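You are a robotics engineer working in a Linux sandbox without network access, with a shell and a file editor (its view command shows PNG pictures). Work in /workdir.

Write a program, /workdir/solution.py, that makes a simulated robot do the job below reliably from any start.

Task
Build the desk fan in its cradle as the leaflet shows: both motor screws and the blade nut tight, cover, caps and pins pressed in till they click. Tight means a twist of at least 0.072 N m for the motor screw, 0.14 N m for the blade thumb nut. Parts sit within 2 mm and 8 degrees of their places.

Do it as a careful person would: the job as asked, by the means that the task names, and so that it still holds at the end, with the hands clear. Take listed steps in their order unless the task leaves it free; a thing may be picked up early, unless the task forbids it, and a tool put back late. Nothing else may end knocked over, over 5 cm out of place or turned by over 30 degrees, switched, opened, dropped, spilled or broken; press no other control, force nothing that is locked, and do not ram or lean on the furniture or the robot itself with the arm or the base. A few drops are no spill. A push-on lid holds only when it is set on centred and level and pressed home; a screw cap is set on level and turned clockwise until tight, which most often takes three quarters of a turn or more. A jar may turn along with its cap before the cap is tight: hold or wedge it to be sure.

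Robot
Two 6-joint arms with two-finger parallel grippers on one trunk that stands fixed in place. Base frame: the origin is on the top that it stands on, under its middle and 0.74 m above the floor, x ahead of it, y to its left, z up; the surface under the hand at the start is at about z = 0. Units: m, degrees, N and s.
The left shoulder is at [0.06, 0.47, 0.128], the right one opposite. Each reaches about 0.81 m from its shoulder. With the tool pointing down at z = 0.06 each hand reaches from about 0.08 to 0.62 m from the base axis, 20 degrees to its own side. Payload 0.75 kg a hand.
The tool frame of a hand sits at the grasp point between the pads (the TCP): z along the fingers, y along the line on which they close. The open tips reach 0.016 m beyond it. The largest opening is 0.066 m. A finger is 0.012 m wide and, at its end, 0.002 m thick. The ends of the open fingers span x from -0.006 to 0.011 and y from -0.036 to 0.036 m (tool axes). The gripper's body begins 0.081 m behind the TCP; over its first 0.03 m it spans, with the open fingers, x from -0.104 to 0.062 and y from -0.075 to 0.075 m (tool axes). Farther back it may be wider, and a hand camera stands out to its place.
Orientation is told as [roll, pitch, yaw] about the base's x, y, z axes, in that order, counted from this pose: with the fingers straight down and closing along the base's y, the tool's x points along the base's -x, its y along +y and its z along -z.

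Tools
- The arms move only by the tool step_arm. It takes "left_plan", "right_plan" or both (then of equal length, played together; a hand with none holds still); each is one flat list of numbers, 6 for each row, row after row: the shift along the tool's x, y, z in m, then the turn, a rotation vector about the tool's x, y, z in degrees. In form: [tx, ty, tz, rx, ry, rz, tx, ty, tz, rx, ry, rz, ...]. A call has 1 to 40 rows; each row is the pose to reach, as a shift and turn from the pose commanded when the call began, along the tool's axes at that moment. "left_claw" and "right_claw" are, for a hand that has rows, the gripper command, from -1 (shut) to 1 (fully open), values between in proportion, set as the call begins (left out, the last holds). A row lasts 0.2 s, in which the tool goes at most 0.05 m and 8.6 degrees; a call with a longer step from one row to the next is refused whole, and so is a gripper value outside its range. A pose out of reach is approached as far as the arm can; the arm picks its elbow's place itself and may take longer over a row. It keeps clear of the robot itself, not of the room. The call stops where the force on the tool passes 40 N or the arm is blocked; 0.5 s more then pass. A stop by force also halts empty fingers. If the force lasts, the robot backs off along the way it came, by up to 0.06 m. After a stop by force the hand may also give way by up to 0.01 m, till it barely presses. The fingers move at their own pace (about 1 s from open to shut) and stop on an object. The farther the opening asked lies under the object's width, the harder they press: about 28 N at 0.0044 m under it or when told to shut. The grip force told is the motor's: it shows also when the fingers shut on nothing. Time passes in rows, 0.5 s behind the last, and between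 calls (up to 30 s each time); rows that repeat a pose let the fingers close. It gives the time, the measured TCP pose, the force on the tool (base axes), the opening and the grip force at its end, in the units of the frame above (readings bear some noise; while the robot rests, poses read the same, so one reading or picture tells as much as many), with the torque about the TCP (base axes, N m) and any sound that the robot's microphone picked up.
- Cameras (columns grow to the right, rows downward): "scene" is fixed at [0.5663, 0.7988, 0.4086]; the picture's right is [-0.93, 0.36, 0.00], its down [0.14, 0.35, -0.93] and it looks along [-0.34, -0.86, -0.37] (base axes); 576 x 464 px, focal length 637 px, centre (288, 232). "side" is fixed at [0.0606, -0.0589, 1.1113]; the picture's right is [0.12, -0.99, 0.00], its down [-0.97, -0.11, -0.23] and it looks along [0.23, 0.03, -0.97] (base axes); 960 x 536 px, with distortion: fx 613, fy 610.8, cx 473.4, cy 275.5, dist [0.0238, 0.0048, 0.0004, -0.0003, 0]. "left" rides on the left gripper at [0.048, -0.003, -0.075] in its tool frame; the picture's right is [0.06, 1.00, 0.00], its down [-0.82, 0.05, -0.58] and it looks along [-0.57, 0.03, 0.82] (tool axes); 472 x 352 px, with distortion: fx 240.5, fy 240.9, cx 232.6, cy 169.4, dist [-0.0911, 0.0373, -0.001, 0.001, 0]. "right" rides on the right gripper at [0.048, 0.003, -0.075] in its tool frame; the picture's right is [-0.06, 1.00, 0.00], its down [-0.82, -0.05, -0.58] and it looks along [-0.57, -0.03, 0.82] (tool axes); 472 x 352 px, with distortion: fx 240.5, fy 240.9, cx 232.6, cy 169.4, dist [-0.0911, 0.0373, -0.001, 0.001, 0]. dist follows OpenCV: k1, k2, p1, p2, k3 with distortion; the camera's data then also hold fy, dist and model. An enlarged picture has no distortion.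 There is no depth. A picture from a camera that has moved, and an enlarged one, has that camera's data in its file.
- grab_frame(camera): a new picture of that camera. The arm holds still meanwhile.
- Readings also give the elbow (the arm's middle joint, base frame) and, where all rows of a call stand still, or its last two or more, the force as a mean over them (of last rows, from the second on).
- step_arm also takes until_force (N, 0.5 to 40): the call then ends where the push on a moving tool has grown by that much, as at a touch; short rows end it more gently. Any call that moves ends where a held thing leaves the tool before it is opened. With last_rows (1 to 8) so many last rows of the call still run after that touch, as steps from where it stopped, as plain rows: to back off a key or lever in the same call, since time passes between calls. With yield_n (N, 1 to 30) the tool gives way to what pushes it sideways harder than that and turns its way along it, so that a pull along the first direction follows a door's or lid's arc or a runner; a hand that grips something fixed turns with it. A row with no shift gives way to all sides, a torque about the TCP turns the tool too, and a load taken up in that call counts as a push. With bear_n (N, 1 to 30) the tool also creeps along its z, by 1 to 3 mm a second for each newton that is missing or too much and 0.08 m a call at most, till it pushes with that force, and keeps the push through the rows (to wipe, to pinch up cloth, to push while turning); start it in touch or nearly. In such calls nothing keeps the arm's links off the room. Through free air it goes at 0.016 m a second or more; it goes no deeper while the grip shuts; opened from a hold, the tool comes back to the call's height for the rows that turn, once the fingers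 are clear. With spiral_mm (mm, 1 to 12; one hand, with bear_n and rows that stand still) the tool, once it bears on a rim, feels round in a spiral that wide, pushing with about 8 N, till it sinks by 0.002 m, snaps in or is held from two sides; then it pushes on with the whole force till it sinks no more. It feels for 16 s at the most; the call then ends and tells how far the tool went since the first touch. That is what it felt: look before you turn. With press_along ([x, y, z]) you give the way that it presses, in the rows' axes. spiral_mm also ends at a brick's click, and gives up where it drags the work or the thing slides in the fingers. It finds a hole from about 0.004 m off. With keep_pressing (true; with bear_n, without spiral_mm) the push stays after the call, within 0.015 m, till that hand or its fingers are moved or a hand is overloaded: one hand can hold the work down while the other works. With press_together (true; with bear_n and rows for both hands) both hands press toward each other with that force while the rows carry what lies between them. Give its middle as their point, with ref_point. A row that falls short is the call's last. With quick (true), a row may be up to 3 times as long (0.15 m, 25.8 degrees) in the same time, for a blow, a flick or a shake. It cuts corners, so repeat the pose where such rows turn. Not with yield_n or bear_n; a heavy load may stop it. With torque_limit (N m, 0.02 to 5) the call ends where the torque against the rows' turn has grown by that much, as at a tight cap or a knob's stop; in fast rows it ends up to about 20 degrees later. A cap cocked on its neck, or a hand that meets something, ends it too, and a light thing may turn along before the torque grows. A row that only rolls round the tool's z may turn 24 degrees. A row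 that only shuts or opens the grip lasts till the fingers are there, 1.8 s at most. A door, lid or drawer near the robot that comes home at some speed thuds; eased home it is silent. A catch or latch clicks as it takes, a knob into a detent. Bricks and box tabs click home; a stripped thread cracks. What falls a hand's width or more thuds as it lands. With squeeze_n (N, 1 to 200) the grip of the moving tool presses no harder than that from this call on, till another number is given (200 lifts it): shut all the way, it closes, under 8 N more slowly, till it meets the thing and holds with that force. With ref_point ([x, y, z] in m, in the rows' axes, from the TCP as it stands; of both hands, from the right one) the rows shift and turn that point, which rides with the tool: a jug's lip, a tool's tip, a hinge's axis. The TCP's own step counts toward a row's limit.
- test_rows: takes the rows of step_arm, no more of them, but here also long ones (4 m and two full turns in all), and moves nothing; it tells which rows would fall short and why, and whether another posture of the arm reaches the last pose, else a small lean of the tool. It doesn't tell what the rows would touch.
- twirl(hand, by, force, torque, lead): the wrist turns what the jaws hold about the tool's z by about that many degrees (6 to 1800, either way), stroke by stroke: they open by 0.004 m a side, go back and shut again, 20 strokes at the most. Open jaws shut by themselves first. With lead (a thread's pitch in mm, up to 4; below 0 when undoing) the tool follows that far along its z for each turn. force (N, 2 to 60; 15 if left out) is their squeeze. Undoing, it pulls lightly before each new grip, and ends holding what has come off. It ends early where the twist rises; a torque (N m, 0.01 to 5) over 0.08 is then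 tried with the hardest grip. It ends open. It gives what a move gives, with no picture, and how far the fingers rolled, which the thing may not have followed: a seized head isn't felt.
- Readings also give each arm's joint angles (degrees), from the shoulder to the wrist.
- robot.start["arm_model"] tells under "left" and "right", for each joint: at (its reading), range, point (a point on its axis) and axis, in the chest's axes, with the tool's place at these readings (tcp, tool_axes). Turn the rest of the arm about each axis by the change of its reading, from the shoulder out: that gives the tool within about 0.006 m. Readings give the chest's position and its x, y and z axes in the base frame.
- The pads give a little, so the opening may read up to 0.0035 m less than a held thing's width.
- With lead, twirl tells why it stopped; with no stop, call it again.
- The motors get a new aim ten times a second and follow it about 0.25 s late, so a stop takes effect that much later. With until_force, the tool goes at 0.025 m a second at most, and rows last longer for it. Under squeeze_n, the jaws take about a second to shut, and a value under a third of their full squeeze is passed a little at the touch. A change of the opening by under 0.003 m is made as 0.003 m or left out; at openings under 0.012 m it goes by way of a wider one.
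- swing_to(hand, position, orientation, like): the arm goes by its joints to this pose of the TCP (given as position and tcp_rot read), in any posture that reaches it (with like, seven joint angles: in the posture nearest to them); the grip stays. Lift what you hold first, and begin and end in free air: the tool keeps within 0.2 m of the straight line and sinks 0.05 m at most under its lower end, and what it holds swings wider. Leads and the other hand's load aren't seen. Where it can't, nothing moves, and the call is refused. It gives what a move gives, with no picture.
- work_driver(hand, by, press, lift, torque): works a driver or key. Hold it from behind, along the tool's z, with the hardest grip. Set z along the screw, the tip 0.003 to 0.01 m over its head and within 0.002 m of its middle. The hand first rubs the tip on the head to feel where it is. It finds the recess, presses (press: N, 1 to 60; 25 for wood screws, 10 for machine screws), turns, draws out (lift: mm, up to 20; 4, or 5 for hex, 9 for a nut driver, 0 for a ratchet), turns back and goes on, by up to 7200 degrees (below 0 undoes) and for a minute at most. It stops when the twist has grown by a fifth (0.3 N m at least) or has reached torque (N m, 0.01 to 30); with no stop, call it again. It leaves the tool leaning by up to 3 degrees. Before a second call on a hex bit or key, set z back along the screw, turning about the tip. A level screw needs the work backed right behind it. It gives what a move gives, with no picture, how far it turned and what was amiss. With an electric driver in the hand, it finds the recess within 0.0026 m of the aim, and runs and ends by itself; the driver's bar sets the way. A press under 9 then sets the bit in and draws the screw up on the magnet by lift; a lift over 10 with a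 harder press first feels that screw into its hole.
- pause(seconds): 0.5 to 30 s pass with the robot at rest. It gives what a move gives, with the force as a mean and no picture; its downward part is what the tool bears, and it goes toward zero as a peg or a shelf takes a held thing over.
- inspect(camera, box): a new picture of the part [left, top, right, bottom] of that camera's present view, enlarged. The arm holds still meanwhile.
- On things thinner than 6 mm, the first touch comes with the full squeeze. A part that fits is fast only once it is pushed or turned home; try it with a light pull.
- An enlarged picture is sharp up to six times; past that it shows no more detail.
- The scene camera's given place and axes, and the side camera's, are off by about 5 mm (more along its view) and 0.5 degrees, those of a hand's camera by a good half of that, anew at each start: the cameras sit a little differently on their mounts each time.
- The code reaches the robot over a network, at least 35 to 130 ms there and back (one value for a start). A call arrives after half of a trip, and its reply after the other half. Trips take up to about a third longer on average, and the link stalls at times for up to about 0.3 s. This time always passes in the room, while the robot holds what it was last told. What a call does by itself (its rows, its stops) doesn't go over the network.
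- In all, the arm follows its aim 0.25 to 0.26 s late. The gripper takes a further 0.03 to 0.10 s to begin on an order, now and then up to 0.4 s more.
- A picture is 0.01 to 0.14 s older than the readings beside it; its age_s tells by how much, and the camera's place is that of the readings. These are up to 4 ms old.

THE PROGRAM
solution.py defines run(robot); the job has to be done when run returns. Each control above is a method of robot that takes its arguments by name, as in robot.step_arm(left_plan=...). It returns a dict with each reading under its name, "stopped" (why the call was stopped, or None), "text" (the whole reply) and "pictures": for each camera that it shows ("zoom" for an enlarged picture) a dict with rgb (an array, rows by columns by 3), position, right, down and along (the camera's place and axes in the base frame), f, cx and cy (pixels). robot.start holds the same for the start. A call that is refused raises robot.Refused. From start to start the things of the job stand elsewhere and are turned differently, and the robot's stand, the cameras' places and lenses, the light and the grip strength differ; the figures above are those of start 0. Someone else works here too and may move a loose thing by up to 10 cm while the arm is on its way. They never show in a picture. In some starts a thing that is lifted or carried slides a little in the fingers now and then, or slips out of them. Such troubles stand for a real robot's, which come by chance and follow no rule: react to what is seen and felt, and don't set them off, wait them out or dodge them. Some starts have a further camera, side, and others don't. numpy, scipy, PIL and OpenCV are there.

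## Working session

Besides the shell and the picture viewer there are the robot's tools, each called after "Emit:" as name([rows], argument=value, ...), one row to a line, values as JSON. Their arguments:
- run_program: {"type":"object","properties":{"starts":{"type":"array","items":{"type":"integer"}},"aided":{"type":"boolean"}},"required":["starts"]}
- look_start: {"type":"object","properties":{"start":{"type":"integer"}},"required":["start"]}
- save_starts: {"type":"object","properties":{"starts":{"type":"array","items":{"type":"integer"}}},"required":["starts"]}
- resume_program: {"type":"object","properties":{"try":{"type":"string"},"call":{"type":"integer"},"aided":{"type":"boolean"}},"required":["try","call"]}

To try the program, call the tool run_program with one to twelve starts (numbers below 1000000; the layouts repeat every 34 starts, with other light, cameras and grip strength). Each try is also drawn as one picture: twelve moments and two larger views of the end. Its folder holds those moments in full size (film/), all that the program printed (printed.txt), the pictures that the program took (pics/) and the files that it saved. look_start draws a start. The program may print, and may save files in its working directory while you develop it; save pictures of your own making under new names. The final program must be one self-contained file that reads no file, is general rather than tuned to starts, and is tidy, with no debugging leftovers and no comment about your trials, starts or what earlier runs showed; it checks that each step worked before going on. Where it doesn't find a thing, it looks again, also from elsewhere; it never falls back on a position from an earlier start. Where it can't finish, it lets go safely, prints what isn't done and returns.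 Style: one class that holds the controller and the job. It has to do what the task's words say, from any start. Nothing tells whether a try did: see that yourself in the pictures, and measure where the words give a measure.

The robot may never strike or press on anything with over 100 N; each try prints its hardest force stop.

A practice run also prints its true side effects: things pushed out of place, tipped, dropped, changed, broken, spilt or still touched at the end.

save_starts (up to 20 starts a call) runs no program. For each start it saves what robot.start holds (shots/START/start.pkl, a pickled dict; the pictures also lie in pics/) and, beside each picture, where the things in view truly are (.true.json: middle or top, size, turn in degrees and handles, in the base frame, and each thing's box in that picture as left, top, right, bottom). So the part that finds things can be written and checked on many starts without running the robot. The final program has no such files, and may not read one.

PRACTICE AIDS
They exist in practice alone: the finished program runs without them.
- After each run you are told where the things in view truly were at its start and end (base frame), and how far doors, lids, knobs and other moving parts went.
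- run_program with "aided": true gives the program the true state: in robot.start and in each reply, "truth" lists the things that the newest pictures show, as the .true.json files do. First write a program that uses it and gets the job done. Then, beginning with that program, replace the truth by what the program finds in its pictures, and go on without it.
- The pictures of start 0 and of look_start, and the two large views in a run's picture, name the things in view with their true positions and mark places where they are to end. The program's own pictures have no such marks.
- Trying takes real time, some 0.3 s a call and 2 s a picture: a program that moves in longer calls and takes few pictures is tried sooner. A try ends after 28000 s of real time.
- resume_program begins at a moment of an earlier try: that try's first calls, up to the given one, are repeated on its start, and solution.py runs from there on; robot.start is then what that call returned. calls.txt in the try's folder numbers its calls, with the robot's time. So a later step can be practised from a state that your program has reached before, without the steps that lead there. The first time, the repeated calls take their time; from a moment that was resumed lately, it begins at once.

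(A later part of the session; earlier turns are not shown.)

```bash
cd /workdir; cat src/00_head.py src/10_models.py src/12_parts.py src/15_tables.py
```

```text
"""Builds the desk fan in its cradle, in the order of the leaflet.

The arms' readings are too rough for the fits, so every grasp and every
insertion is steered by the hand cameras: edge models of the parts are fitted
to enlarged pictures, which gives the pose of the target and of the held part
relative to the fingers.

Poses are 4 x 4 matrices in metres. Part drawings are in millimetres.
"""
import itertools
from types import SimpleNamespace

import cv2
import numpy as np
from scipy.spatial.transform import Rotation

MM, DEG = 1e-3, np.pi / 180
UNITS = np.array([MM, MM, MM, DEG, DEG, DEG])
DOWN = np.diag([-1.0, 1.0, -1.0, 1.0])


# ---------------------------------------------------------------- geometry

def shift(x=0.0, y=0.0, z=0.0):
    pose = np.eye(4)
    pose[:3, 3] = x, y, z
    return pose


def turn(x=0.0, y=0.0, z=0.0):
    """The turn by a rotation vector in degrees."""
    return motion(np.radians([0, 0, 0, x, y, z]))


def motion(step):
    """The pose of a shift (m) and a rotation vector (rad)."""
    pose = shift(*step[:3])
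    pose[:3, :3] = cv2.Rodrigues(np.array(step[3:], float))[0]
    return pose


def step_of(pose):
    return np.r_[pose[:3, 3], Rotation.from_matrix(pose[:3, :3]).as_rotvec()]


def inverse(pose):
    back = np.eye(4)
    back[:3, :3] = pose[:3, :3].T
    back[:3, 3] = -pose[:3, :3].T @ pose[:3, 3]
    return back


def apply(pose, points):
    return np.asarray(points) @ pose[:3, :3].T + pose[:3, 3]


def norm(vectors):
    return np.linalg.norm(vectors, axis=-1)


def unit(vectors):
    return vectors / np.maximum(norm(vectors), 1e-12)[..., None]


def heading(pose):
    return np.degrees(np.arctan2(pose[1, 0], pose[0, 0]))


def tilt(pose):
    return np.degrees(np.arccos(np.clip(pose[2, 2], -1, 1)))


def lying(x, y, yaw=0.0, z=0.0):
    return shift(x, y, z) @ turn(z=yaw)


def belly_down(pose):
    """The pose spun about its z till its x points as far up as it can."""
    return pose @ turn(z=np.degrees(np.arctan2(pose[2, 1], pose[2, 0])))


def raised(pose, height):
    return shift(z=height) @ pose


def blend(start, end, share):
    return start @ motion(step_of(inverse(start) @ end) * share)


def hinge(axis, angles):
    poses = np.tile(np.eye(4), np.shape(angles) + (1, 1))
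    a, b = (axis + 1) % 3, (axis + 2) % 3
    poses[..., a, a] = poses[..., b, b] = np.cos(angles)
    poses[..., b, a], poses[..., a, b] = np.sin(angles), -np.sin(angles)
    return poses


# -------------------------------------------------------------------- arms
# Joint angles are in radians and count the same way round for both arms.

AXES, CRANK = (2, 1, 1, 0, 1, 0), 0.05955
LINKS = (shift(), shift(), shift(CRANK, 0, 0.3) @ turn(y=-90), shift(0.3), shift(), shift())
FLANGE = shift(0.1997) @ turn(y=90)
LOWEST = np.radians([-150, -60, 20, -150, 14, -166])
HIGHEST = np.radians([150, 66, 165, 150, 120, 166])


def chain(base, angles):
    """The frames of the six joints and of the tool, for one or many postures."""
    frames, frame = [], base
    for link, axis, angle in zip(LINKS, AXES, np.moveaxis(np.asarray(angles), -1, 0)):
        frame = frame @ link @ hinge(axis, angle)
        frames.append(frame)
    return np.stack(frames + [frame @ FLANGE], -3)


def jacobian(frames, point):
    axes = frames[np.arange(6), :3, AXES]
    return np.r_[np.cross(axes, point - frames[:6, :3, 3]).T, axes.T]


def posture(base, pose):
    """The joint angles that reach the tool pose, or None."""
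    wrist = inverse(base) @ pose @ inverse(FLANGE)
    (x, y, z), upper = wrist[:3, 3], np.hypot(CRANK, 0.3)
    cosine = (x * x + y * y + z * z - upper ** 2 - 0.09) / (0.6 * upper)
    if abs(cosine) > 1:
        return None
    bend, crank, waist = np.arccos(cosine), np.arctan2(CRANK, 0.3), np.arctan2(y, x)
    lift = np.arctan2(np.hypot(x, y), z) - np.arctan2(0.3 * np.sin(bend), upper + 0.3 * cosine)
    rest = hinge(1, np.pi / 2 - lift - bend) @ hinge(2, -waist) @ wrist
    angles = np.array([waist, lift - crank, bend + crank, np.arctan2(rest[1, 0], -rest[2, 0]),
                       np.arccos(np.clip(rest[0, 0], -1, 1)), np.arctan2(rest[0, 1], rest[0, 2])])
    return angles if (angles > LOWEST).all() and (angles < HIGHEST).all() else None


# ------------------------------------------------------------ part drawings
# A tint is the mix of red, green and blue in which a face stands out from
# what lies beyond its edge.

LIGHT, DARK = (0.3, 0.4, 0.3), (-0.3, -0.4, -0.3)
GREEN, ORANGE, TEAL = (-1, 1, 0), (0.7, -0.35, -0.35), (-1, 0.5, 0.5)
BRASS, ROSY, BLUE = (0.7, 0.3, -1), (1, 0, 0), (-0.7, -0.3, 1)
ANY = (0, 0, 0)


def disc(r, x=0.0, y=0.0):
    a = np.linspace(0, 2 * np.pi, 72, endpoint=False)
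    return np.c_[x + r * np.cos(a), y + r * np.sin(a)]


def oblong(x0, x1, y0, y1, r=0.0):
    x0, x1, y0, y1 = min(x0, x1), max(x0, x1), min(y0, y1), max(y0, y1)
    arcs = np.split(disc(r), 4)
    corners = [(x1 - r, y1 - r), (x0 + r, y1 - r), (x0 + r, y0 + r), (x1 - r, y0 + r)]
    return np.vstack([np.vstack([arcs[i], arcs[(i + 1) % 4][:1]]) + c for i, c in enumerate(corners)])


def drawing(step, faces=(), tubes=(), lines=(), floor=0.0):
    """An edge model with a relief map that tells what the part hides.

    faces: (height, tint, outline, holes...), seen from above; no tint, no edges.
    tubes: (start, end, start radius, end radius, tint), seen by their outlines.
    lines: (tint, points...), with the face on their left.
    floor: the height under which the faces hide nothing.
    """
    lines = list(lines)
    for z, tint, outline, *holes in faces:
        if tint is not None:
            lines += [rim(tint, z, loop) for loop in [outline] + [hole[::-1] for hole in holes]]
    points, tangents, tints = [np.zeros((0, 3))], [np.zeros((0, 3))], []
    for tint, *path in lines:
        path = np.array(path, float)
        run = np.r_[0, np.cumsum(norm(np.diff(path, axis=0)))]
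        count = max(int(round(run[-1] / step)), 2)
        at = (np.arange(count) + 0.5) * run[-1] / count
        piece = np.searchsorted(run, at) - 1
        along = unit(path[piece + 1] - path[piece])
        points.append(path[piece] + along * (at - run[piece])[:, None])
        tangents.append(along)
        tints += [tint] * count
    relief = np.full((800, 800), -np.inf, np.float32)
    for z, _, *loops in sorted(faces, key=lambda face: face[0]):
        mask = np.zeros(relief.shape, np.uint8)
        cv2.fillPoly(mask, [np.round((loop * 2 + 400) * 16).astype(np.int32) for loop in loops], 1, shift=4)
        relief[cv2.erode(mask, np.ones((3, 3), np.uint8)) > 0] = z * MM
    tubes = [(np.array(a) * MM, np.array(b) * MM, ra * MM, rb * MM, tint) for a, b, ra, rb, tint in tubes]
    points = np.vstack(points) * MM
    return SimpleNamespace(points=points, tangents=np.vstack(tangents), tints=np.array(tints, float).reshape(-1, 3),
                           tubes=tubes, relief=relief, step=step * MM, floor=floor * MM,
                           top=max(float(relief.max()), 0.0), doubt=0.3 * MM / np.ptp(points, axis=0).max(),
                           middle=np.array([0, 0, (points[:, 2].min() + points[:, 2].max()) / 2]))


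def post(r, z0, z1, tint, x=0.0, y=0.0):
    return (x, y, z0), (x, y, z1), r, r, tint


def rim(tint, z, loop):
    return (tint, *np.c_[np.vstack([loop, loop[:1]]), np.full(len(loop) + 1, z)])


def round_about(points, count):
    """Copies of the points, turned evenly about z."""
    points = np.array(points, float)
    return [points @ turn(z=360 * i / count)[:points.shape[1], :points.shape[1]].T for i in range(count)]


CORNERS = list(itertools.product((1, -1), repeat=2))


def cradle_drawing():
    faces, tubes, lines = [(8, LIGHT, oblong(-79.5, 79.5, -111.5, 111.5)), (5.8, LIGHT, oblong(116.9, 149.2, -118, 118))], [], []
    for a, b in CORNERS:
        bracket = np.array([(77.65, 68.4), (77.65, 106.8), (40.4, 106.8), (40.4, 99.95), (70.8, 99.95), (70.8, 68.4)]) * (a, b)
        faces += [(8, DARK, bracket[::a * b]), (17, None, bracket)]
        lines.append((DARK, *np.c_[bracket[:3], [24.2] * 3][::a * b]))
    for y in range(-100, 101, 40):
        faces += [(30, None, disc(6.8, 133.05, y)), (5.8, DARK, disc(6.8, 133.05, y))]
        tubes.append(post(6.8, 5.8, 30, DARK, 133.05, y))
    return drawing(2.5, faces, tubes, lines)


def housing_drawing():
    shell = oblong(-70, 70, -99, 99, 6)
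    faces = [(46, LIGHT, shell, oblong(-66.8, 66.8, -37.8, 95.7, 1), oblong(-66.8, 66.8, -95.7, -41, 1)),
             (0.9, GREEN, shell), (39, None, oblong(-69, 69, -98, -39)),
             (38.2, LIGHT, disc(66.6, 0, 29), disc(64.15, 0, 29)), (15.1, LIGHT, disc(17.3, 0, 29), disc(15, 0, 29))]
    faces += [(46, LIGHT, disc(7.5, 58 * a, 29 + 58 * b), disc(3.5, 58 * a, 29 + 58 * b)) for a, b in CORNERS]
    faces += [(22.2, LIGHT, disc(6.1, x, 29), disc(2.8, x, 29)) for x in (26, -26)]
    return drawing(1.5, faces)


def motor_drawing():
    ear = disc(7.2, 26)[np.r_[-22:23]]
    faces = [(24.3, ANY, disc(13.2)), (24.3, None, disc(14)), (27.1, BRASS, disc(5.9)), (46, None, disc(3)), (0, DARK, disc(14))]
    lines = []
    for s in (1, -1):
        faces.append((21.4, None, s * np.vstack([(10, -9.1), (20, -7.1), ear, (20, 7.1), (10, 9.1)]), disc(3.3, 26 * s)))
        lines += [(LIGHT, *np.c_[s * ear, [21.4] * len(ear)]), rim(LIGHT, 21.4, disc(3.3, 26 * s)[::-1]),
                  (LIGHT, (12 * s, -9.1 * s, 21.4), (20 * s, -7.1 * s, 21.4)),
                  (LIGHT, (20 * s, 7.1 * s, 21.4), (12 * s, 9.1 * s, 21.4))]
    return drawing(1, faces, [post(3, 29, 44, ANY)], lines)


def screw_drawing():
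    return drawing(0.5, (), [post(4.5, 12.9, 16, ANY), post(2.5, 1, 12.9, ANY)],
                   [rim(ANY, 17, disc(3.7)), rim(ANY, 16, disc(4.5)), rim(ANY, 12.9, disc(4.5))])


def rotor_drawing():
    blade = [(27, -17, 1.6), (49.2, -22.2, 1.6), (59.2, -14.7, 1.6), (59.9, 11.9, 10), (51.2, 16.9, 10), (13, 0.6, 10)]
    lines = [(LIGHT, *edge) for edge in round_about(blade, 5) + round_about(np.c_[disc(13)[1:11], [10] * 10], 5)]
    faces = [(6, None, face) for face in round_about([(13, -4), (56, 0), (59.9, 11.9), (51.2, 16.9), (13, 0.6)], 5)]
    return drawing(1.5, faces + [(10, None, disc(13))], (), lines + [rim(LIGHT, 10, disc(3)[::-1])])


def nut_drawing():
    a = np.linspace(0, 2 * np.pi, 120, endpoint=False)
    lobes = (12.4 + 0.58 * np.cos(10 * a))[:, None] * np.c_[np.cos(a), np.sin(a)]
    return drawing(1, [(14, ORANGE, lobes), (2.5, ORANGE, lobes)], [post(12.8, 2.5, 14, ORANGE)])


def battery_drawing():
    return drawing(1.5, [(18, ROSY, oblong(-20.1, 20.1, -8.2, 8.2)), (17.5, None, oblong(-32.5, 32.5, -9.2, 9.2))],
                   [((-30, y, 9), (30, y, 9), 9.2, 9.2, TEAL) for y in (9.2, -9.2)])


def board_drawing():
    faces = [(1.6, GREEN, oblong(-22, 22, -17, 17), disc(1.9, 16), disc(1.9, -16)), (11, (1, -0.5, 0.5), disc(8.2)), (28, None, disc(2.9))]
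    return drawing(1, faces, [post(2.9, 12, 25, BRASS)], [rim(BRASS, 28, disc(1.6))])


def cover_drawing():
    shell = oblong(-70, 70, -28.5, 28.5, 6)
    return drawing(1.5, [(19, LIGHT, shell, disc(4.2, 38, -1.6)), (6, LIGHT, shell)])


def wheel_drawing():
    return drawing(1, [(13, ANY, disc(12.7)), (0, DARK, disc(13.9))], [post(13.9, 0, 12, DARK)])


def guard_drawing():
    shell = oblong(-70, 70, -70, 70, 6)
    return drawing(1.5, [(19, LIGHT, shell, disc(64.1), *[disc(4.4, 58.2 * a, 58.2 * b) for a, b in CORNERS]),
                         (6, LIGHT, shell), (19, None, disc(65)), (28.2, LIGHT, disc(20.1), disc(16.5))])


def pin_drawing():
    tubes = [post(6.45, 23.5, 30.5, ANY), post(2.7, 2.6, 23.5, ANY), ((0, 0, 0), (0, 0, 2.6), 1.4, 2.7, ANY)]
    return drawing(0.8, (), tubes, [rim(ANY, 32, disc(5.4)), rim(ANY, 23.5, disc(6.45)), rim(ANY, 0, disc(1.4))])


def hub_drawing():
    pale = (0, 0.3, 0.7)
    return drawing(1.2, [(9.2, ORANGE, disc(19.1)), (5.8, ORANGE, disc(19.1))], (),
                   [rim(pale, 11, disc(11.4)), rim(pale, 11, disc(10.6)[::-1])])


def driver_drawing():
    """The electric driver, from the tip of its bit."""
    cross = np.vstack(round_about([(5.2, -1.3), (5.2, 1.3), (1.3, 1.3)], 4))
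    pad = [(-21.2, y, z) for y, z in ((12.8, 126.3), (12.8, 189.8), (-12.8, 189.8), (-12.8, 126.3), (12.8, 126.3))]
    tubes = [post(5.5, 120, 214, BLUE, 15.5 * a, 15.5 * b) for a, b in CORNERS]
    tubes += [post(3.3, 26, 60, DARK), post(3, 13, 24, DARK), ((0, 0, 0), (0, 0, 8), 0.8, 2.4, DARK)]
    return drawing(2, [(219, None, oblong(-20.5, 20.5, -20.5, 20.5, 5.5))], tubes, [rim(LIGHT, 220, cross), (BLUE, *pad)], 116)


def part(name, model, blocks, fold, hold, width, spare=16, closings=None):
    """A kind of part, with its origin in the middle of its underside.

    blocks: the room it takes, as in BENCH. fold: how often it repeats in a full turn (0: round).
    hold: where the fingers' ends go; width: how wide it is there; spare: how much wider they open.
    closings: the turns about z of the line on which they close, from y.
    """
    balls = [np.c_[model.points, np.full(len(model.points), MM)][::max(len(model.points) // 70, 1)]]
    balls += [np.linspace((*a, ra), (*b, rb), 4) for a, b, ra, rb, _ in model.tubes]
    balls = np.vstack(balls)
    return SimpleNamespace(name=name, model=model, blocks=np.array(blocks, float), balls=balls, fold=fold,
                           radius=(norm(balls[:, :2]) + balls[:, 3]).max(),
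                           hold=np.array(hold) * MM, width=width * MM, spare=spare * MM,
                           closings=np.arange(0, 360, 15) if closings is None else closings)


def round_block(r, top):
    return 0, 0, 0, r, r, r, top


CRADLE = cradle_drawing()
ACROSS = (0, 180)
HOUSING = part("housing", housing_drawing(), [(0, 0, 0, 70, 99, 6, 46)], 1, (0, 29, 6.5), 34.6,
               closings=(0, 180, 20, 160, 200, 340, 40, 140, 220, 320))
MOTOR = part("motor", motor_drawing(), [round_block(14, 27), (0, 0, 0, 33.2, 7.2, 7, 21.4), round_block(3, 46)], 2,
             (0, 0, 14.5), 28, closings=(0, 180, 12, 168, 192, 348))
SCREW = part("motor screw", screw_drawing(), [round_block(4.5, 17)], 0, (0, 0, 12.5), 9, 10)
ROTOR = part("rotor", rotor_drawing(), [round_block(61, 10)], 5, (0, 0, 6.6), 26, 6)
NUT = part("blade nut", nut_drawing(), [round_block(13, 14)], 10, (0, 0, 4), 25.5, closings=np.arange(0, 360, 18))
BATTERY = part("battery", battery_drawing(), [(0, 0, 0, 33, 18.5, 6, 18)], 2, (0, 0, 5.5), 37, closings=ACROSS)
BOARD = part("speed board", board_drawing(), [(0, 0, 0, 22, 17, 0, 3), round_block(8.2, 11), round_block(3, 28)], 2,
             (0, 0, 4.5), 16.4, 12)
COVER = part("battery cover", cover_drawing(), [(0, 0, 0, 70, 28.5, 6, 19)], 1, (0, 0, 9), 57, 9, ACROSS)
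WHEEL = part("speed wheel cap", wheel_drawing(), [round_block(14, 13)], 0, (0, 0, 4), 27.6)
GUARD = part("front guard", guard_drawing(), [(0, 0, 0, 70, 70, 6, 19), round_block(20, 28)], 4, (0, 0, 21.5), 40)
PIN = part("push pin", pin_drawing(), [round_block(6.5, 32)], 0, (0, 0, 27), 12.9, 10)
HUB = part("hub cap", hub_drawing(), [round_block(19.1, 11)], 0, (0, 0, 4), 38.2)
DRIVER = part("electric driver", driver_drawing(), [(0, 0, 0, 21, 21, 5, 220)], 1, (0, 0, 157), 42, 24)

# A finger as a wedge of half spaces (x, y from the pad outward, z | limit), a little oversize.
FINGER_WEDGE = np.array([[1, 0, 0.39, 0.0158], [-1, 0, 0.39, 0.0100], [0, -1, -0.09, -0.0002],
                         [0, 1, 0.42, 0.0100], [0, 1, 0, 0.028], [1, 0, 0, 0.032], [0, 0, 1, 0.0172],
                         [0, 0, -1, 0.09]])
# The robot as balls (frame, x, y, z, radius in mm); a finger's y counts from its pad.
BODY = np.array([(1, 0, 0, z, 55) for z in (110, 180, 250, 300)] + [(2, 0, 0, 0, 55)]
                + [(2, x, 0, 0, 40) for x in range(60, 301, 48)] + [(6, 0, 0, z, 42) for z in (-160, -120)]
                + [(6, x, y, -86, 20) for x in (-8, 8) for y in range(-60, 61, 24)]
                + [(6, 51, 0, -74, 19), (6, 35, 0, -100, 22), (6, -55, 0, -135, 32)]
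                + [(6, x, y, z, 22) for x, z in ((-98, -113), (-76, -116), (-92, -138)) for y in (-10, 10)], float)
FINGER = np.array([(x * (3.5 + 0.3 * back) + 3, 1 + 0.21 * back, 14.5 - back, 1.8 + 0.21 * back)
                   for back in (0, 4, 9, 15, 23, 33, 46, 62) for x in (-1, 0, 1)])
# How far (degrees) friction lets each joint trail its aim.
PLAY = np.radians([0.1, 0.65, 0.3, 0.13, 0.15, 0.13])
STIFFNESS = np.array([80, 265, 227, 10, 37, 10])
FINGER_ENDS = np.array([3, 0, 16]) * MM
PARKED = np.radians([-50, -18, 112, 0, 80, 0])
# How far (mm, degrees) an arm's stand, its joint zeros and its camera may be off.
DOUBT = np.r_[np.array([60, 60, 2, 0.5, 0.5, 1.2]) * UNITS, np.radians([0.01, 0.4, 0.4, 3, 2.5, 2.5]),
              np.array([3, 3, 3.5, 0.25, 0.25, 0.25]) * UNITS]

# The bench round the cradle as blocks: x, y, yaw, half length, half width, corner radius, top (mm).
BENCH = {
    "back wall": [(925, 0, 0, 500, 1500, 0, 2000)],
    "side wall": [(0, -1097, 0, 1500, 500, 0, 2000)],
    "leaflet": [(400, -5, 0, 192 - 32 * i, 225, 0, 54 * (i + 1)) for i in range(5)],
    "spares": [(360, 450, 0, 62, 150, 0, 55)],
    "stand": [(45, 427, 0, 105, 42, 0, 72), (78, 425, 0, 18, 18, 18, 205)],
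    "plate": [(0, 0, 0, 79.5, 111.5, 0, 8)],
    "brackets": [(x * a, y * b, 0, dx, dy, 0, 24.2) for a in (1, -1) for b in (1, -1)
                 for x, y, dx, dy in ((74.2, 87.6, 3.5, 19.2), (59, 103.4, 18.6, 3.5))],
    "rack": [(133, 0, 0, 16, 118, 0, 6)] + [(133, y, 0, 7, 7, 7, 38 if y > 50 else 32) for y in range(-100, 101, 40)],
}
# Round its own base the robot refuses to take a hand into this block.
KEEP_OUT = np.array([(0, 0, 0, 100, 81, 49, 85)], float)
BENCH_TOP = SimpleNamespace(part=None, pose=shift())
AREA = (-330, 400), (-600, 520)
SPOTS = [(x, y) for i, y in enumerate((0.4, 0.23, 0.07, -0.1, -0.26, -0.4, -0.53))
         for x in (-0.23, -0.07, 0.11, 0.28)[::(-1) ** i]
         if not (x > 0.2 and abs(y) < 0.15 or x < 0 and y > 0.3 or x < -0.2 and y < -0.3)] + [(-0.18, -0.52)]


class Trouble(Exception):
    """A step didn't work out."""


class Moved(Trouble):
    """A part doesn't lie where the plan took it to be."""
```

```bash
cd /workdir; cat src/20_robot.py
```

```text
class FanBuilder:
    def __init__(self, robot):
        self.robot, self.reply = robot, robot.start
        self.random = np.random.default_rng(0)
        self.blocks = {name: np.array(blocks, float) for name, blocks in BENCH.items()}
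        self.left, self.right = self.arms = [self.new_arm("left", 1), self.new_arm("right", -1)]
        self.things = []
        self.add_thing(DRIVER, shift(-0.0045, 0.424, 0.006))
        self.note(robot.start)
        self.note_stands()

    def new_arm(self, name, side):
        lens = self.reply["pictures"][name]
        arm = SimpleNamespace(name=name, side=side, stand=shift(0.06, side * 0.47, 0.128), load=None, claw=1.0,
                              signs=np.array([-side, 1, 1, -side, 1, -side]), aim=self.told_pose(name),
                              lag=np.array([PLAY, -PLAY]), way=np.zeros(6, int), errors=np.zeros(18), sights=[],
                              size=np.array(lens["rgb"].shape[1::-1]), lens=lens, lost_aim=False)
        arm.told_mount = inverse(arm.aim) @ self.told_camera(lens)
        arm.base, arm.zeros, arm.mount = self.geometry(arm, arm.errors)
        return arm

    # -------------------------------------------------------------- readings

    def told_pose(self, name):
        pose = shift(*self.reply[name + "_position"])
        pose[:3, :3] = Rotation.from_euler("xyz", self.reply[name + "_tcp_rot"], degrees=True).as_matrix()
        return pose @ DOWN

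    @staticmethod
    def told_camera(shot):
        pose = shift(*shot["position"])
        pose[:3, :3] = Rotation.from_matrix(np.c_[shot["right"], shot["down"], shot["along"]]).as_matrix()
        return pose

    @staticmethod
    def geometry(arm, errors):
        """The shoulder's pose in the cradle's frame, the joint zeros and the camera's mount."""
        return shift(-0.293, 0.02) @ arm.stand @ motion(errors[:6]), errors[6:12], arm.told_mount @ motion(errors[12:])

    def told_angles(self, arm, pose):
        """The read joint angles, sharpened by a read tool pose."""
        angles = np.radians(np.delete(self.reply[arm.name + "_joint angles"], 2)) * arm.signs
        frames = chain(arm.stand, angles)
        miss = np.r_[pose[:3, 3] - frames[6, :3, 3], step_of(pose @ inverse(frames[6]))[3:]]
        weight = np.array([20, 20, 20, 3, 3, 3])
        rows = np.r_[jacobian(frames, pose[:3, 3]) * weight[:, None], np.eye(6)]
        return angles + np.linalg.lstsq(rows, np.r_[miss * weight, np.zeros(6)], rcond=None)[0]

    def note(self, reply):
        self.reply = reply
        for arm in self.arms:
            arm.read = self.told_angles(arm, self.told_pose(arm.name))
            arm.width = reply[arm.name + "_width"]
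        return reply

    def note_stands(self):
        middle = (self.left.base[:2, 3] + self.right.base[:2, 3]) / 2 / MM
        self.blocks["pole"] = np.array([(middle[0] - 60, middle[1], 0, 58, 58, 58, 40),
                                        (middle[0] - 70, middle[1], 0, 40, 30, 10, 2000)])
        for arm in self.arms:
            x, y = arm.base[:2, 3] / MM
            self.blocks[arm.name + " base"] = np.array([(x, y, 0, 104, 104, 90, 25), (x, y, 0, 72, 72, 72, 160),
                                                        (x - 140, y, 0, 60, 50, 0, 90)])

    @staticmethod
    def angles(arm):
        return arm.read + arm.zeros

    def tool(self, arm):
        """Where the tool truly is, in the cradle's frame."""
        return chain(arm.base, self.angles(arm))[6]

    def other(self, arm):
        return self.right if arm is self.left else self.left

    # ------------------------------------------------------------ clearances

    def balls(self, arm, angles, width, load):
        """Centres (posture, ball) and radii of the arm's body, then its fingers, then its load."""
        fingers = np.vstack([(FINGER * MM + (0, width / 2, 0, 0)) * (1, side, 1, 1) for side in (1, -1)])
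        balls = [BODY[:, 1:] * MM, fingers]
        if load is not None:
            balls.append(np.c_[apply(load.pose, load.part.balls[:, :3]), load.part.balls[:, 3]])
        balls = np.vstack(balls)
        owners = np.r_[BODY[:, 0], np.full(len(balls) - len(BODY), 6)].astype(int)
        frames = chain(arm.base, np.atleast_2d(angles))[:, owners]
        return np.einsum("nbij,bj->nbi", frames[..., :3, :3], balls[:, :3]) + frames[..., :3, 3], balls[:, 3]

    def gaps(self, centres, ignore=(), blocks=None):
        """The distance from each point to the nearest block."""
        if blocks is None:
            blocks = np.vstack([blocks for name, blocks in self.blocks.items() if name not in ignore])
        x, y, yaw, length, width, corner, top = (blocks * (MM, MM, DEG, MM, MM, MM, MM)).T
        dx, dy = centres[..., :1] - x, centres[..., 1:2] - y
        u = np.abs(dx * np.cos(yaw) + dy * np.sin(yaw)) - length + corner
        v = np.abs(dy * np.cos(yaw) - dx * np.sin(yaw)) - width + corner
        beside = np.hypot(np.maximum(u, 0), np.maximum(v, 0)) + np.minimum(np.maximum(u, v), 0) - corner
        above = centres[..., 2:] - top
        inside = np.minimum(np.maximum(beside, above), 0)
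        return (np.hypot(np.maximum(beside, 0), np.maximum(above, 0)) + inside).min(-1)

    def clearance(self, arm, angles, width=None, load=None, touching=None, alone=False):
        """For each posture the least gaps of the arm's body and of its fingers with their load.

        touching: the blocks that fingers and load may touch, as they then may the table.
        """
        width = arm.width if width is None else width
        centres, radii = self.balls(arm, angles, width, load)
        count = len(BODY)
        body = np.minimum(self.gaps(centres[:, :count]), centres[:, :count, 2])
        tips = self.gaps(centres[:, count:], touching or ())
        gaps = np.c_[body, np.minimum(tips, centres[:, count:, 2]) if touching is None else tips] - radii
        hand, upper = slice(11, None), slice(0, 3)
        own = norm(centres[:, hand, None] - centres[:, None, upper]) - radii[hand, None] - radii[upper]
        gaps[:, hand] = np.minimum(gaps[:, hand], own.min(2))
        if norm(centres[:, count, :2] - arm.base[:2, 3]).min() < 0.25:
            told = self.balls(arm, angles - arm.zeros, width, None)[0][:, hand] - (*arm.base[:2, 3], 0)
            barred = (self.gaps(told, blocks=KEEP_OUT) - radii[hand][:told.shape[1]]).min(1)
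            gaps[:, 1] = np.minimum(gaps[:, 1], barred)
        if not alone:
            mate = self.other(arm)
            others, sizes = self.balls(mate, self.angles(mate), mate.width, mate.load)
            near = norm(others[0, :, None] - centres[:, 13]).min(1) < 0.5
            if near.any():
                apart = norm(centres[:, :, None] - others[0, near]) - sizes[near] - radii[:, None]
                gaps = np.minimum(gaps, apart.min(2) - 8 * MM)
        gaps[:, 0] = 1
        return gaps[:, :count].min(1), gaps[:, count:].min(1)

    def room(self, arm, angles, **options):
        return np.minimum(*self.clearance(arm, angles, load=arm.load, **options))

    # ---------------------------------------------------------------- moving

    @staticmethod
    def spread_out(arm, corners, stride):
        """Postures along the joint-space path, at most a stride (m, or 3 rad per m) apart."""
        path = [corners[0]]
        for start, end in zip(corners, corners[1:]):
            tools = chain(arm.base, np.linspace(start, end, 9))[:, 6]
            turns = norm(np.diff(tools[:, :3, :3], axis=0).reshape(8, 9)) / np.sqrt(2)
            longest = max(norm(np.diff(tools[:, :3, 3], axis=0)).max(), turns.max() / 3, np.abs(end - start).max() / 32)
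            path += list(np.linspace(start, end, int(8 * longest / stride) + 2)[1:])

    def route(self, arm, goal, margin=18 * MM):
        """The corners of a free joint-space path to the goal."""
        start = self.angles(arm)
        ends = self.room(arm, [start, goal])

        def free(corners):
            path = self.spread_out(arm, corners, 0.02)
            away = [np.abs(path - end).max(1) * 0.08 for end in (start, goal)]
            needed = np.minimum(margin, np.minimum(ends[0] + away[0], ends[1] + away[1]) - 2 * MM)
            return (self.room(arm, path) > needed).all()

        def lifted(angles, height):
            higher = posture(arm.base, raised(chain(arm.base, angles)[6], height))
            return angles - (0, height * 2, 0, 0, 0, 0) if higher is None else higher

        if free([start, goal]):
            return [start, goal]
        hubs = np.array([lifted(end, height) for end in (start, goal) for height in (0.04, 0.1, 0.18)])
        centres = np.vstack([hubs, hubs[[1, 4]].mean(0), start, goal, PARKED * (arm.side, 1, 1, 1, 1, 1)])
        outward, inward, tried = [], [], set()
        for spread in (0.1, 0.15, 0.2, 0.3, 0.4, 0.5, 0.6):
            hubs = hubs[self.room(arm, hubs) > min(margin, ends.min() + 5 * MM)]
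            outward += [tuple(hub) for hub in hubs if free([start, hub])]
            inward += [tuple(hub) for hub in hubs if free([hub, goal])]
            ways = [np.array([start, *pair, goal]) for pair in set(itertools.product(outward, inward)) - tried]
            for way in sorted(ways, key=lambda way: norm(np.diff(way, axis=0)).sum())[:40]:
                tried.add((tuple(way[1]), tuple(way[2])))
                if free(way[1:3]):
                    return way
            hubs = np.clip(self.random.normal(np.tile(centres, (3, 1)), spread), LOWEST, HIGHEST)
        raise Trouble(f"no free way for the {arm.name} arm")

    def send(self, arm, poses, **options):
        """Commands the poses, given as the robot reads them, one to a row."""
        while poses:
            rows = [step_of(inverse(arm.aim) @ pose) / (1, 1, 1, DEG, DEG, DEG) for pose in poses[:40]]
            rows = list(itertools.takewhile(lambda row: norm(row[3:]) < 165, rows))
            reply = self.note(self.robot.step_arm(**{arm.name + "_plan": np.ravel(rows).tolist()}, **options))
            arm.aim, poses = poses[len(rows) - 1], poses[len(rows):]
            if reply["stopped"]:
                for each in self.arms:
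                    each.aim = self.told_pose(each.name)
                raise Trouble(reply["stopped"])

    def aim_at(self, arm, aims, **options):
        """Commands the joint angles, given as the robot reads them."""
        poses = [arm.aim]
        for pose in chain(arm.stand, aims)[:, 6]:
            step = step_of(inverse(poses[-1]) @ pose)
            count = int(max(norm(step[:3]) / 0.049, norm(step[3:]) / (8.5 * DEG))) + 1
            poses += [blend(poses[-1], pose, (i + 1) / count) for i in range(count)]
        self.send(arm, poses[1:], **options)

    def drive(self, arm, path, push=0.0, rest=0, learn=True, **options):
        """Runs through the postures, each joint aimed ahead by what friction holds it back."""
        aims, before = [], self.angles(arm)
        for angles in path:
            change = angles - before
            arm.way = np.where(np.abs(change) > 0.08 * DEG, change > 0, arm.way).astype(int)
            aims.append(angles - arm.zeros - arm.lag[arm.way, range(6)])
            before = np.where(np.abs(change) > 0.08 * DEG, angles, before)
        aims[-1] = aims[-1] + push
        self.aim_at(arm, aims + aims[-1:] * rest, **options)
        if learn:
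            miss = np.clip(self.angles(arm) - path[-1], -1.2 * DEG, 1.2 * DEG)
            arm.lag[arm.way, range(6)] += 0.55 * miss
            arm.lag[1 - arm.way, range(6)] += 0.25 * miss
            middle, play = arm.lag.mean(0), np.clip((arm.lag[0] - arm.lag[1]) / 2, 0.5 * PLAY, 1.6 * PLAY)
            arm.lag = np.array([middle + play, middle - play])

    def travel(self, arm, pose, rest=1):
        """Takes the tool to the pose through free air."""
        goal = pose if np.ndim(pose) == 1 else posture(arm.base, pose)
        if goal is None:
            raise Trouble(f"out of the {arm.name} arm's reach")
        path = self.spread_out(arm, self.route(arm, goal), 0.04)
        ease = [path[-1] + (path[-2] - path[-1]) * 0.25] if len(path) > 2 else []
        self.drive(arm, [*path[1:-1], *ease, goal], rest=rest)

    def line(self, arm, pose, stride):
        start = self.tool(arm)
        step = step_of(inverse(start) @ pose)
        count = int(max(norm(step[:3]), norm(step[3:]) / 4) / stride) + 1
        path = [posture(arm.base, blend(start, pose, (i + 1) / count)) for i in range(count)]
        if path[-1] is None:
            raise Trouble(f"out of the {arm.name} arm's reach")
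        return [angles for angles in path if angles is not None]

    def glide(self, arm, pose, stride=0.012, **options):
        """Takes the tool straight to the pose."""
        self.drive(arm, self.line(arm, pose, stride), **options)

    def settle(self, arm, pose, within=0.5, point=(0, 0, 0), height=1.2, tries=12):
        """Nudges the arm till a point of the tool is that near (mm) to its place, sideways and in height."""
        for _ in range(tries):
            miss = (apply(self.tool(arm), point) - apply(pose, point)) / MM
            if norm(miss[:2]) < within and abs(miss[2]) < height:
                break
            self.glide(arm, pose, rest=1)
        return norm((apply(self.tool(arm), point) - apply(pose, point))[:2]) / MM

    def roll(self, arm, angle, stride=23, rest=0, **options):
        """Turns the last joint alone, clockwise as seen from behind; returns how far it trails (degrees)."""
        steps = np.linspace(0, angle, int(abs(angle) / stride) + 2)[1:].tolist() + [angle] * rest
        self.send(arm, [arm.aim @ turn(z=step) for step in steps], **options)
        return np.degrees(self.told_angles(arm, arm.aim)[5] - arm.read[5])

    def set_claw(self, arm, width, **options):
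        arm.claw = float(np.clip(width / 0.033 - 1, -1, 1))
        still = {arm.name + "_plan": [0.0] * 6, arm.name + "_claw": arm.claw}
        self.note(self.robot.step_arm(**still, **options))

    def park(self, arm):
        self.travel(arm, PARKED * (arm.side, 1, 1, 1, 1, 1), rest=0)
```

```bash
cd /workdir; cat src/30_vision.py src/40_look.py
```

```text
    # ---------------------------------------------------------- edge fitting

    @staticmethod
    def project(picture, points):
        """Pixels and depths of points."""
        seen = apply(picture.view, points)
        depth = np.maximum(seen[..., 2], 1e-3)
        return seen[..., :2] / depth[..., None] * picture.f + picture.centre, depth

    @staticmethod
    def hides(model, points, eye):
        """Whether the model stands between the eye and each point (all in its frame)."""
        way = unit(eye - points)
        if not model.top:
            probes, hidden = points[:, None] + way[:, None] * np.arange(0.8, 34, 1.2)[:, None] * MM, False
            for a, b, ra, rb, _ in model.tubes:
                share = (probes - a) @ (b - a) / norm(b - a) ** 2
                off = norm(probes - a - share[..., None] * (b - a))
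                hidden |= ((share > 0) & (share < 1) & (off < ra + (rb - ra) * share - 0.35 * MM)).any(1)
            return hidden
        rise = np.maximum(way[:, 2], 0.05)
        near = np.maximum((model.floor - points[:, 2]) / rise, 1.2 * MM)
        far = np.minimum((model.top - points[:, 2]) / rise, norm(eye - points))
        run = near[:, None] + np.maximum(far - near, 0)[:, None] * np.linspace(0, 1, 48) ** 1.5
        probes = points[:, None] + way[:, None] * run[..., None]
        cells = np.clip(np.round(probes[..., :2] / MM * 2 + 400).astype(int), 0, 799)
        return (model.relief[cells[..., 1], cells[..., 0]] > probes[..., 2] + 0.3 * MM).any(1)

    @staticmethod
    def behind_fingers(picture, points):
        """Whether a finger stands between the camera and each point."""
        both = np.vstack([inverse(picture.view)[:3, 3], points])
        hidden = np.zeros(len(points), bool)
        for (tool, width), side in itertools.product(picture.hands, (1, -1)):
            local = apply(inverse(tool), both) * (1, side, 1) - (0, width / 2, 0)
            outside = local @ FINGER_WEDGE[:, :3].T - FINGER_WEDGE[:, 3]
            at_eye, at_point = outside[0], outside[1:]
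            slope = at_point - at_eye
            cut = -at_eye / np.where(np.abs(slope) < 1e-12, 1e-12, slope)
            enter = np.where(slope < 0, cut, 0).max(1)
            leave = np.where(slope >= 0, cut, 1).min(1)
            hidden |= np.maximum(enter, 0) < np.minimum(leave, 1)
        return hidden

    def edges(self, model, pose, picture, screens=()):
        """The model's edge points that the picture can show, with tangents and tints."""
        eye = inverse(picture.view @ pose)[:3, 3]
        points, tangents, tints = [model.points], [model.tangents], [model.tints]
        for a, b, ra, rb, tint in model.tubes:
            axis = unit(b - a)
            across = eye - a - axis * ((eye - a) @ axis)
            lean = (ra + (rb - ra) * ((eye - a) @ axis) / norm(b - a)) / max(norm(across), 1e-6)
            if abs(lean) < 0.9:
                count = max(int(norm(b - a) / model.step), 2)
                share = ((np.arange(count) + 0.5) / count)[:, None]
                for side in (1, -1):
                    out = unit(across) * lean + side * np.cross(axis, unit(across)) * np.sqrt(1 - lean ** 2)
                    start, end = a + out * ra, b + out * rb
                    points.append(start + (end - start) * share)
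                    tangents.append(np.tile(side * unit(end - start), (count, 1)))
                    tints.append(np.tile(tint, (count, 1)))
        points, tangents, tints = np.vstack(points), np.vstack(tangents), np.vstack(tints)
        pixels, depth = self.project(picture, apply(pose, points))
        shown = (pixels > 4).all(1) & (pixels < np.array(picture.image.shape[1::-1]) - 5).all(1) & (depth > 0.02)
        points, tangents, tints = points[shown], tangents[shown], tints[shown]
        shown = ~self.hides(model, points, eye) & ~self.behind_fingers(picture, apply(pose, points))
        for other, place in screens:
            into = inverse(place) @ pose
            shown &= ~self.hides(other, apply(into, points), apply(into, eye))
        return points[shown], tangents[shown], tints[shown]

    def outline(self, picture, pose, points, tangents):
        """Pixels, outward normals and pixels per metre of edge points."""
        pixels, depth = self.project(picture, apply(pose, points))
        along = unit(self.project(picture, apply(pose, points + tangents * 1e-4))[0] - pixels)
        return pixels, np.c_[-along[:, 1], along[:, 0]], picture.f / depth

    @staticmethod
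    def match(picture, pixels, normals, tints, reach):
        """For each edge point the offset (px) and contrast of the best edge within its reach (px)."""
        span = int(np.clip(np.ceil(reach.max()), 2, 40)) + 4
        offsets = np.arange(-span, span + 1)
        along = np.c_[normals[:, 1], -normals[:, 0]]
        line = pixels[:, None] + normals[:, None] * offsets[:, None]
        profile = 0
        for aside in (-1.5, 0, 1.5):
            at = (line + aside * along[:, None]).astype(np.float32)
            profile = profile + cv2.remap(picture.image, at, None, cv2.INTER_LINEAR,
                                          borderMode=cv2.BORDER_REPLICATE) / 3
        fall = profile[:, :-2] - profile[:, 2:]
        sharp = norm(fall - cv2.blur(fall, (7, 1), borderType=cv2.BORDER_REPLICATE)) * 1.5
        fall = np.where(tints.any(1)[:, None], np.einsum("nkc,nc->nk", fall, tints), sharp)
        before, here, after = fall[:, :-2], fall[:, 1:-1], fall[:, 2:]
        offsets = offsets[2:-2]
        peak = (here > before) & (here >= after) & (np.abs(offsets) <= reach[:, None] + 1)
        strong = np.maximum(np.where(peak, here, 0).max(1, keepdims=True), 1e-6)
        merit = np.where(peak, np.minimum(here / strong, 0.6), 0) * np.exp(-(offsets / reach[:, None]) ** 2)
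        rows, best = np.arange(len(pixels)), merit.argmax(1)
        a, b, c = before[rows, best], here[rows, best], after[rows, best]
        fine = np.clip((a - c) / np.minimum(2 * (a - 2 * b + c), -1e-6), -0.5, 0.5)
        return offsets[best] + fine, np.where(merit[rows, best] > 0, b, 0)

    def fit(self, model, pictures, guess, slack, reach, screens=(), prior=None):
        """Fits the model's pose to the pictures.

        slack: how far (mm, degrees; the model's axes) it may lie from the prior pose.
        reach: how far (mm) from the guess its edges are sought at first.
        The result tells the share of the edges that were found, and how sure the pose is.
        """
        pose, prior = guess, guess if prior is None else prior
        stiffness = 1 / np.r_[np.array(slack, float) * UNITS, model.doubt] ** 2
        result = SimpleNamespace(pose=guess, share=0.0, count=0, growth=0.0, grip=np.zeros((6, 6)))
        reaches = [reach] + [r for r in (4.0, 2.5, 1.5, 1.0) if r < reach] + [0.7, 0.6]
        for number, reach in enumerate(reaches):
            if number in (0, 2):
                sets = [(p, *self.edges(model, pose, p, screens)) for p in pictures]
                sets = [s for s in sets if len(s[1])]
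            if not sets:
                return result
            rows, misses, contrasts, noises = [], [], [], []
            for picture, points, tangents, tints in sets:
                pixels, normals, scale = self.outline(picture, pose, points, tangents)
                offset, contrast = self.match(picture, pixels, normals, tints, np.maximum(reach * MM * scale, 1.5))
                to_camera = picture.view @ pose
                seen = apply(to_camera, points)
                pull = np.c_[normals, -(normals * seen[:, :2]).sum(1) / seen[:, 2]] @ to_camera[:3, :3]
                rows.append(np.c_[pull, np.cross(points, pull), (pull * (points - model.middle)).sum(1)])
                misses.append(offset / scale)
                contrasts.append(contrast)
                noises.append(np.hypot(0.25 / scale, 0.08 * MM))
            rows, misses, contrasts, noises = (np.concatenate(x) for x in (rows, misses, contrasts, noises))
            trust = np.clip((contrasts - 1.0) / 4.0, 0, 1)
            away, change = np.r_[step_of(inverse(prior) @ pose), 0], np.zeros(7)
            for limit in (1.2, 0.8, 0.6, 0.45):
                limit = np.maximum(limit * reach * MM, 4 * noises)
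                weight = trust * np.clip(1 - ((misses - rows @ change) / limit) ** 2, 0, 1) ** 2 / (3 * noises) ** 2
                grip = rows.T @ (rows * weight[:, None])
                change = np.linalg.solve(grip + np.diag(stiffness), rows.T @ (weight * misses) - stiffness * away)
            pose = pose @ motion(change[:6])
        found = trust * (np.abs(misses - rows @ change) < 3 * noises)
        return SimpleNamespace(pose=pose, share=found.mean(), count=found.sum(), grip=grip[:6, :6], growth=change[6])

    def search(self, model, picture, guess, radius, yaws, grain, keep=3, screens=()):
        """The best few poses among the guess shifted (mm) and turned on the level."""
        pivot = shift(*apply(guess, model.middle))
        blur = max(0.55 * grain * MM * picture.f / self.project(picture, pivot[:3, 3])[1], 0.6)
        shrink = min(1.0, 1.2 / blur)
        image = cv2.resize(picture.image, None, fx=shrink, fy=shrink, interpolation=cv2.INTER_AREA)
        image = cv2.GaussianBlur(image, (0, 0), blur * shrink)
        fine = min(1.0, 2.2 * shrink)
        edges = self.grain_of(cv2.resize(picture.image, None, fx=fine, fy=fine, interpolation=cv2.INTER_AREA))
        edges = cv2.resize(cv2.GaussianBlur(edges, (0, 0), blur * fine), image.shape[1::-1]) * max(blur * fine, 1) * 1.5
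        slopes = np.dstack([cv2.Sobel(image, cv2.CV_32F, 1, 0) / 4, cv2.Sobel(image, cv2.CV_32F, 0, 1) / 4, edges])
        slopes[[0, -1]] = slopes[:, [0, -1]] = 0
        side = np.arange(-int(radius / grain), int(radius / grain) + 1) * grain * MM
        grid = np.array([(x, y, 0) for x in side for y in side if np.hypot(x, y) <= radius * MM + 1e-9])
        found, listed = [], np.inf
        for yaw in yaws:
            pose = pivot @ turn(z=yaw) @ inverse(pivot) @ guess
            if abs(yaw - listed) > 20:
                listed, shown = yaw, self.edges(model, pose, picture, screens)
                points, tangents, tints = (x[::max(len(shown[0]) // 90, 1)] for x in shown)
            if len(points) < 8:
                continue
            pixels, normals, _ = self.outline(picture, pose, points, tangents)
            at = np.round((self.project(picture, apply(pose, points) + grid[:, None])[0] + 0.5) * shrink - 0.5).astype(int)
            slope = slopes[np.clip(at[..., 1], 0, len(image) - 1), np.clip(at[..., 0], 0, image.shape[1] - 1)]
            (x, y), fall = normals.T, -((slope[..., :3] * normals[:, :1] + slope[..., 3:6] * normals[:, 1:]) * tints).sum(2)
            sharp = slope[..., 6] * (x * x - y * y) + slope[..., 7] * 2 * x * y
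            score = np.where(tints.any(1), fall / (np.abs(fall) + 4), sharp).mean(1)
            found.append((score.max(), shift(*grid[score.argmax()]) @ pose, points))
        best = []
        for _, pose, points in sorted(found, key=lambda item: -item[0]):
            if all(norm(apply(pose, points) - apply(other, points)).max() > 4 * grain * MM for other in best):
                best.append(pose)
            if len(best) == keep:
                break
        return best

    # --------------------------------------------------------------- looking

    def picture(self, arm, points=None, margin=6.0, most=5.0):
        """An undistorted picture from a hand's camera, enlarged to the points with a margin (mm)."""
        size, lens = arm.size, arm.lens
        low, high = np.zeros(2), size
        if points is not None:
            seen = apply(inverse(self.tool(arm) @ arm.mount), points)
            depth = np.maximum(seen[:, 2:], 0.02)
            rays = np.clip(np.vstack([(seen[:, :2] + way * margin * MM) / depth for way in (1, -1)]), -1.2, 1.2)
            square = (rays ** 2).sum(1, keepdims=True)
            pixels = rays * (1 + lens["dist"][0] * square + lens["dist"][1] * square ** 2) * lens["f"]
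            pixels = np.clip(pixels + (lens["cx"], lens["cy"]), 0, size)
            span = size * np.clip((np.ptp(pixels, axis=0) / size).max(), 1 / most, 1)
            low = np.clip((pixels.min(0) + pixels.max(0) - span) / 2, 0, size - span)
            high = low + span
        return self.snap(arm, low, high)

    def snap(self, arm, low, high):
        shot = self.robot.inspect(camera=arm.name, box=np.r_[low, high].tolist())["pictures"]["zoom"]
        read = self.told_angles(arm, self.told_camera(shot) @ inverse(arm.told_mount))
        tool, mate = chain(arm.base, read + arm.zeros)[6], self.other(arm)
        image = shot["rgb"].astype(np.float32)
        return SimpleNamespace(image=cv2.GaussianBlur(image, (0, 0), 0.7), f=shot["f"], read=read, tool=tool,
                               centre=np.array([shot["cx"], shot["cy"]]) - 0.5, view=inverse(tool @ arm.mount),
                               hands=[(tool, arm.width), (self.tool(mate), mate.width)])

    def eye_pose(self, arm, target, distance, roll=0.0, slant=(0.0, 0.0), up=0.25):
        """The tool pose from which the camera sees the target, above the fingers, from that far.

        slant: the line of sight's lean (degrees) outward from the shoulder and to the left of that.
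        roll: the camera's turn about that line; at 0 the fingers are on the shoulder's side.
        """
        out = np.degrees(np.arctan2(*(np.array(target) - arm.base[:3, 3])[1::-1]))
        sight = shift(*target) @ turn(z=out) @ turn(slant[1], -slant[0]) @ turn(z=roll - 90) @ turn(x=180)
        return sight @ shift(z=-distance) @ turn(x=-np.degrees(np.arctan(up))) @ inverse(arm.mount)

    # ----------------------------------------------------------- calibration

    def match_readings(self):
        """Learns how the told places of the cameras go with the told tool poses."""
        steps = {arm.name: [] for arm in self.arms}
        for _ in range(4):
            self.note(self.robot.pause(seconds=1.5))
            for arm in self.arms:
                shot = self.robot.inspect(camera=arm.name, box=[0, 0, *arm.size.tolist()])["pictures"]["zoom"]
                steps[arm.name].append(step_of(inverse(self.told_pose(arm.name) @ arm.told_mount) @ self.told_camera(shot)))
        for arm in self.arms:
            arm.told_mount = arm.told_mount @ motion(np.mean(steps[arm.name][1:], 0))

    def recalibrate(self, arm):
        """Fits the arm's errors to all its sights of the cradle."""
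        reads = np.array([sight.read for sight in arm.sights])

        def misses(errors):
            base, zeros, mount = self.geometry(arm, errors)
            cameras = chain(base, reads + zeros)[:, 6] @ mount
            return np.array([sight.scale @ step_of(camera @ sight.cradle) for sight, camera in zip(arm.sights, cameras)])

        for number in range(6):
            miss = misses(arm.errors)
            trust = 1 / np.sqrt(1 + (miss ** 2).sum(1, keepdims=True) / (15 if number > 2 else np.inf))
            slopes = np.array([((misses(arm.errors + step) - miss) * trust).ravel() for step in np.eye(18) * 1e-6]).T / 1e-6
            rows = np.r_[slopes, np.diag(1 / DOUBT)]
            arm.errors = arm.errors - np.linalg.lstsq(rows, np.r_[(miss * trust).ravel(), arm.errors / DOUBT], rcond=None)[0]
        arm.base, arm.zeros, arm.mount = self.geometry(arm, arm.errors)
        self.note_stands()
        return (misses(arm.errors) ** 2).sum(1)

    def sight_cradle(self, arm):
        """Finds the cradle in a new picture and adds that to the arm's sights."""
        count = len(arm.sights)
        picture = self.picture(arm) if count < 2 else self.picture(arm, CRADLE.points, 25 if count < 4 else 8)
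        tries = [(12, 2, (0,))] * (count > 3) + [(40, 3, (-4, 0, 4))] * (count > 0) + [(110, 4.5, range(-8, 9, 4))]
        for radius, grain, yaws in tries:
            fits = []
            for guess in self.search(CRADLE, picture, shift(), radius, yaws, grain):
                for lean in [(0, 0)] + [(4, 0), (-4, 0), (0, 4), (0, -4)] * (radius > 20):
                    rough = self.fit(CRADLE, [picture], guess @ turn(*lean), (20, 20, 20, 5, 5, 5), 3 * grain)
                    fits.append(self.fit(CRADLE, [picture], rough.pose, (20, 20, 20, 5, 5, 5), 3))
            best = max(fits, key=lambda fit: fit.count, default=None)
            if best and best.share > 0.62 and best.count > 200:
                noise = 2 * np.linalg.inv(best.grip) + np.diag(np.array([0.25, 0.25, 0.25, 0.06, 0.06, 0.06]) * UNITS) ** 2
                arm.sights.append(SimpleNamespace(read=picture.read, cradle=picture.view @ best.pose,
                                                  scale=np.linalg.inv(np.linalg.cholesky(noise))))
                return self.recalibrate(arm)

    def calibrate(self, arm):
        """Looks at the cradle from many sides to learn where the arm and its camera truly are."""
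        views = [(0.36, 0, (10, 0)), (0.34, 60, (15, 0)), (0.34, -60, (15, 0)), (0.3, 0, (-5, 15)), (0.3, 180, (15, 0)),
                 (0.27, 110, (30, -15)), (0.27, -110, (30, 15)), (0.3, 0, (30, -20)), (0.25, 90, (0, 10)),
                 (0.25, -90, (0, -10)), (0.24, 150, (-5, -12)), (0.24, -150, (35, 12)), (0.26, 30, (20, 25)),
                 (0.26, -30, (-5, -22)), (0.3, 75, (35, 0)), (0.3, -75, (5, 20)), (0.33, 20, (0, 0))]
        for distance, roll, slant in views:
            for _ in range(40):
                goal = posture(arm.base, self.eye_pose(arm, (0.015, 0, 0), distance, roll, slant, 0.3))
                if goal is not None and self.room(arm, goal) > 0.03 and chain(arm.base, goal)[6, 2, 3] > 0.11:
                    self.travel(arm, goal, rest=2)
                    misses = self.sight_cradle(arm)
                    if misses is not None and (misses < 25).sum() >= 12:
                        return
                    break
                distance, roll = distance + self.random.normal(0.002, 0.01), roll + self.random.normal(0, 8)
                slant = slant + self.random.normal((1, 0), 3)
        if len(arm.sights) < 6:
            raise Trouble("the cradle wasn't found")
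```

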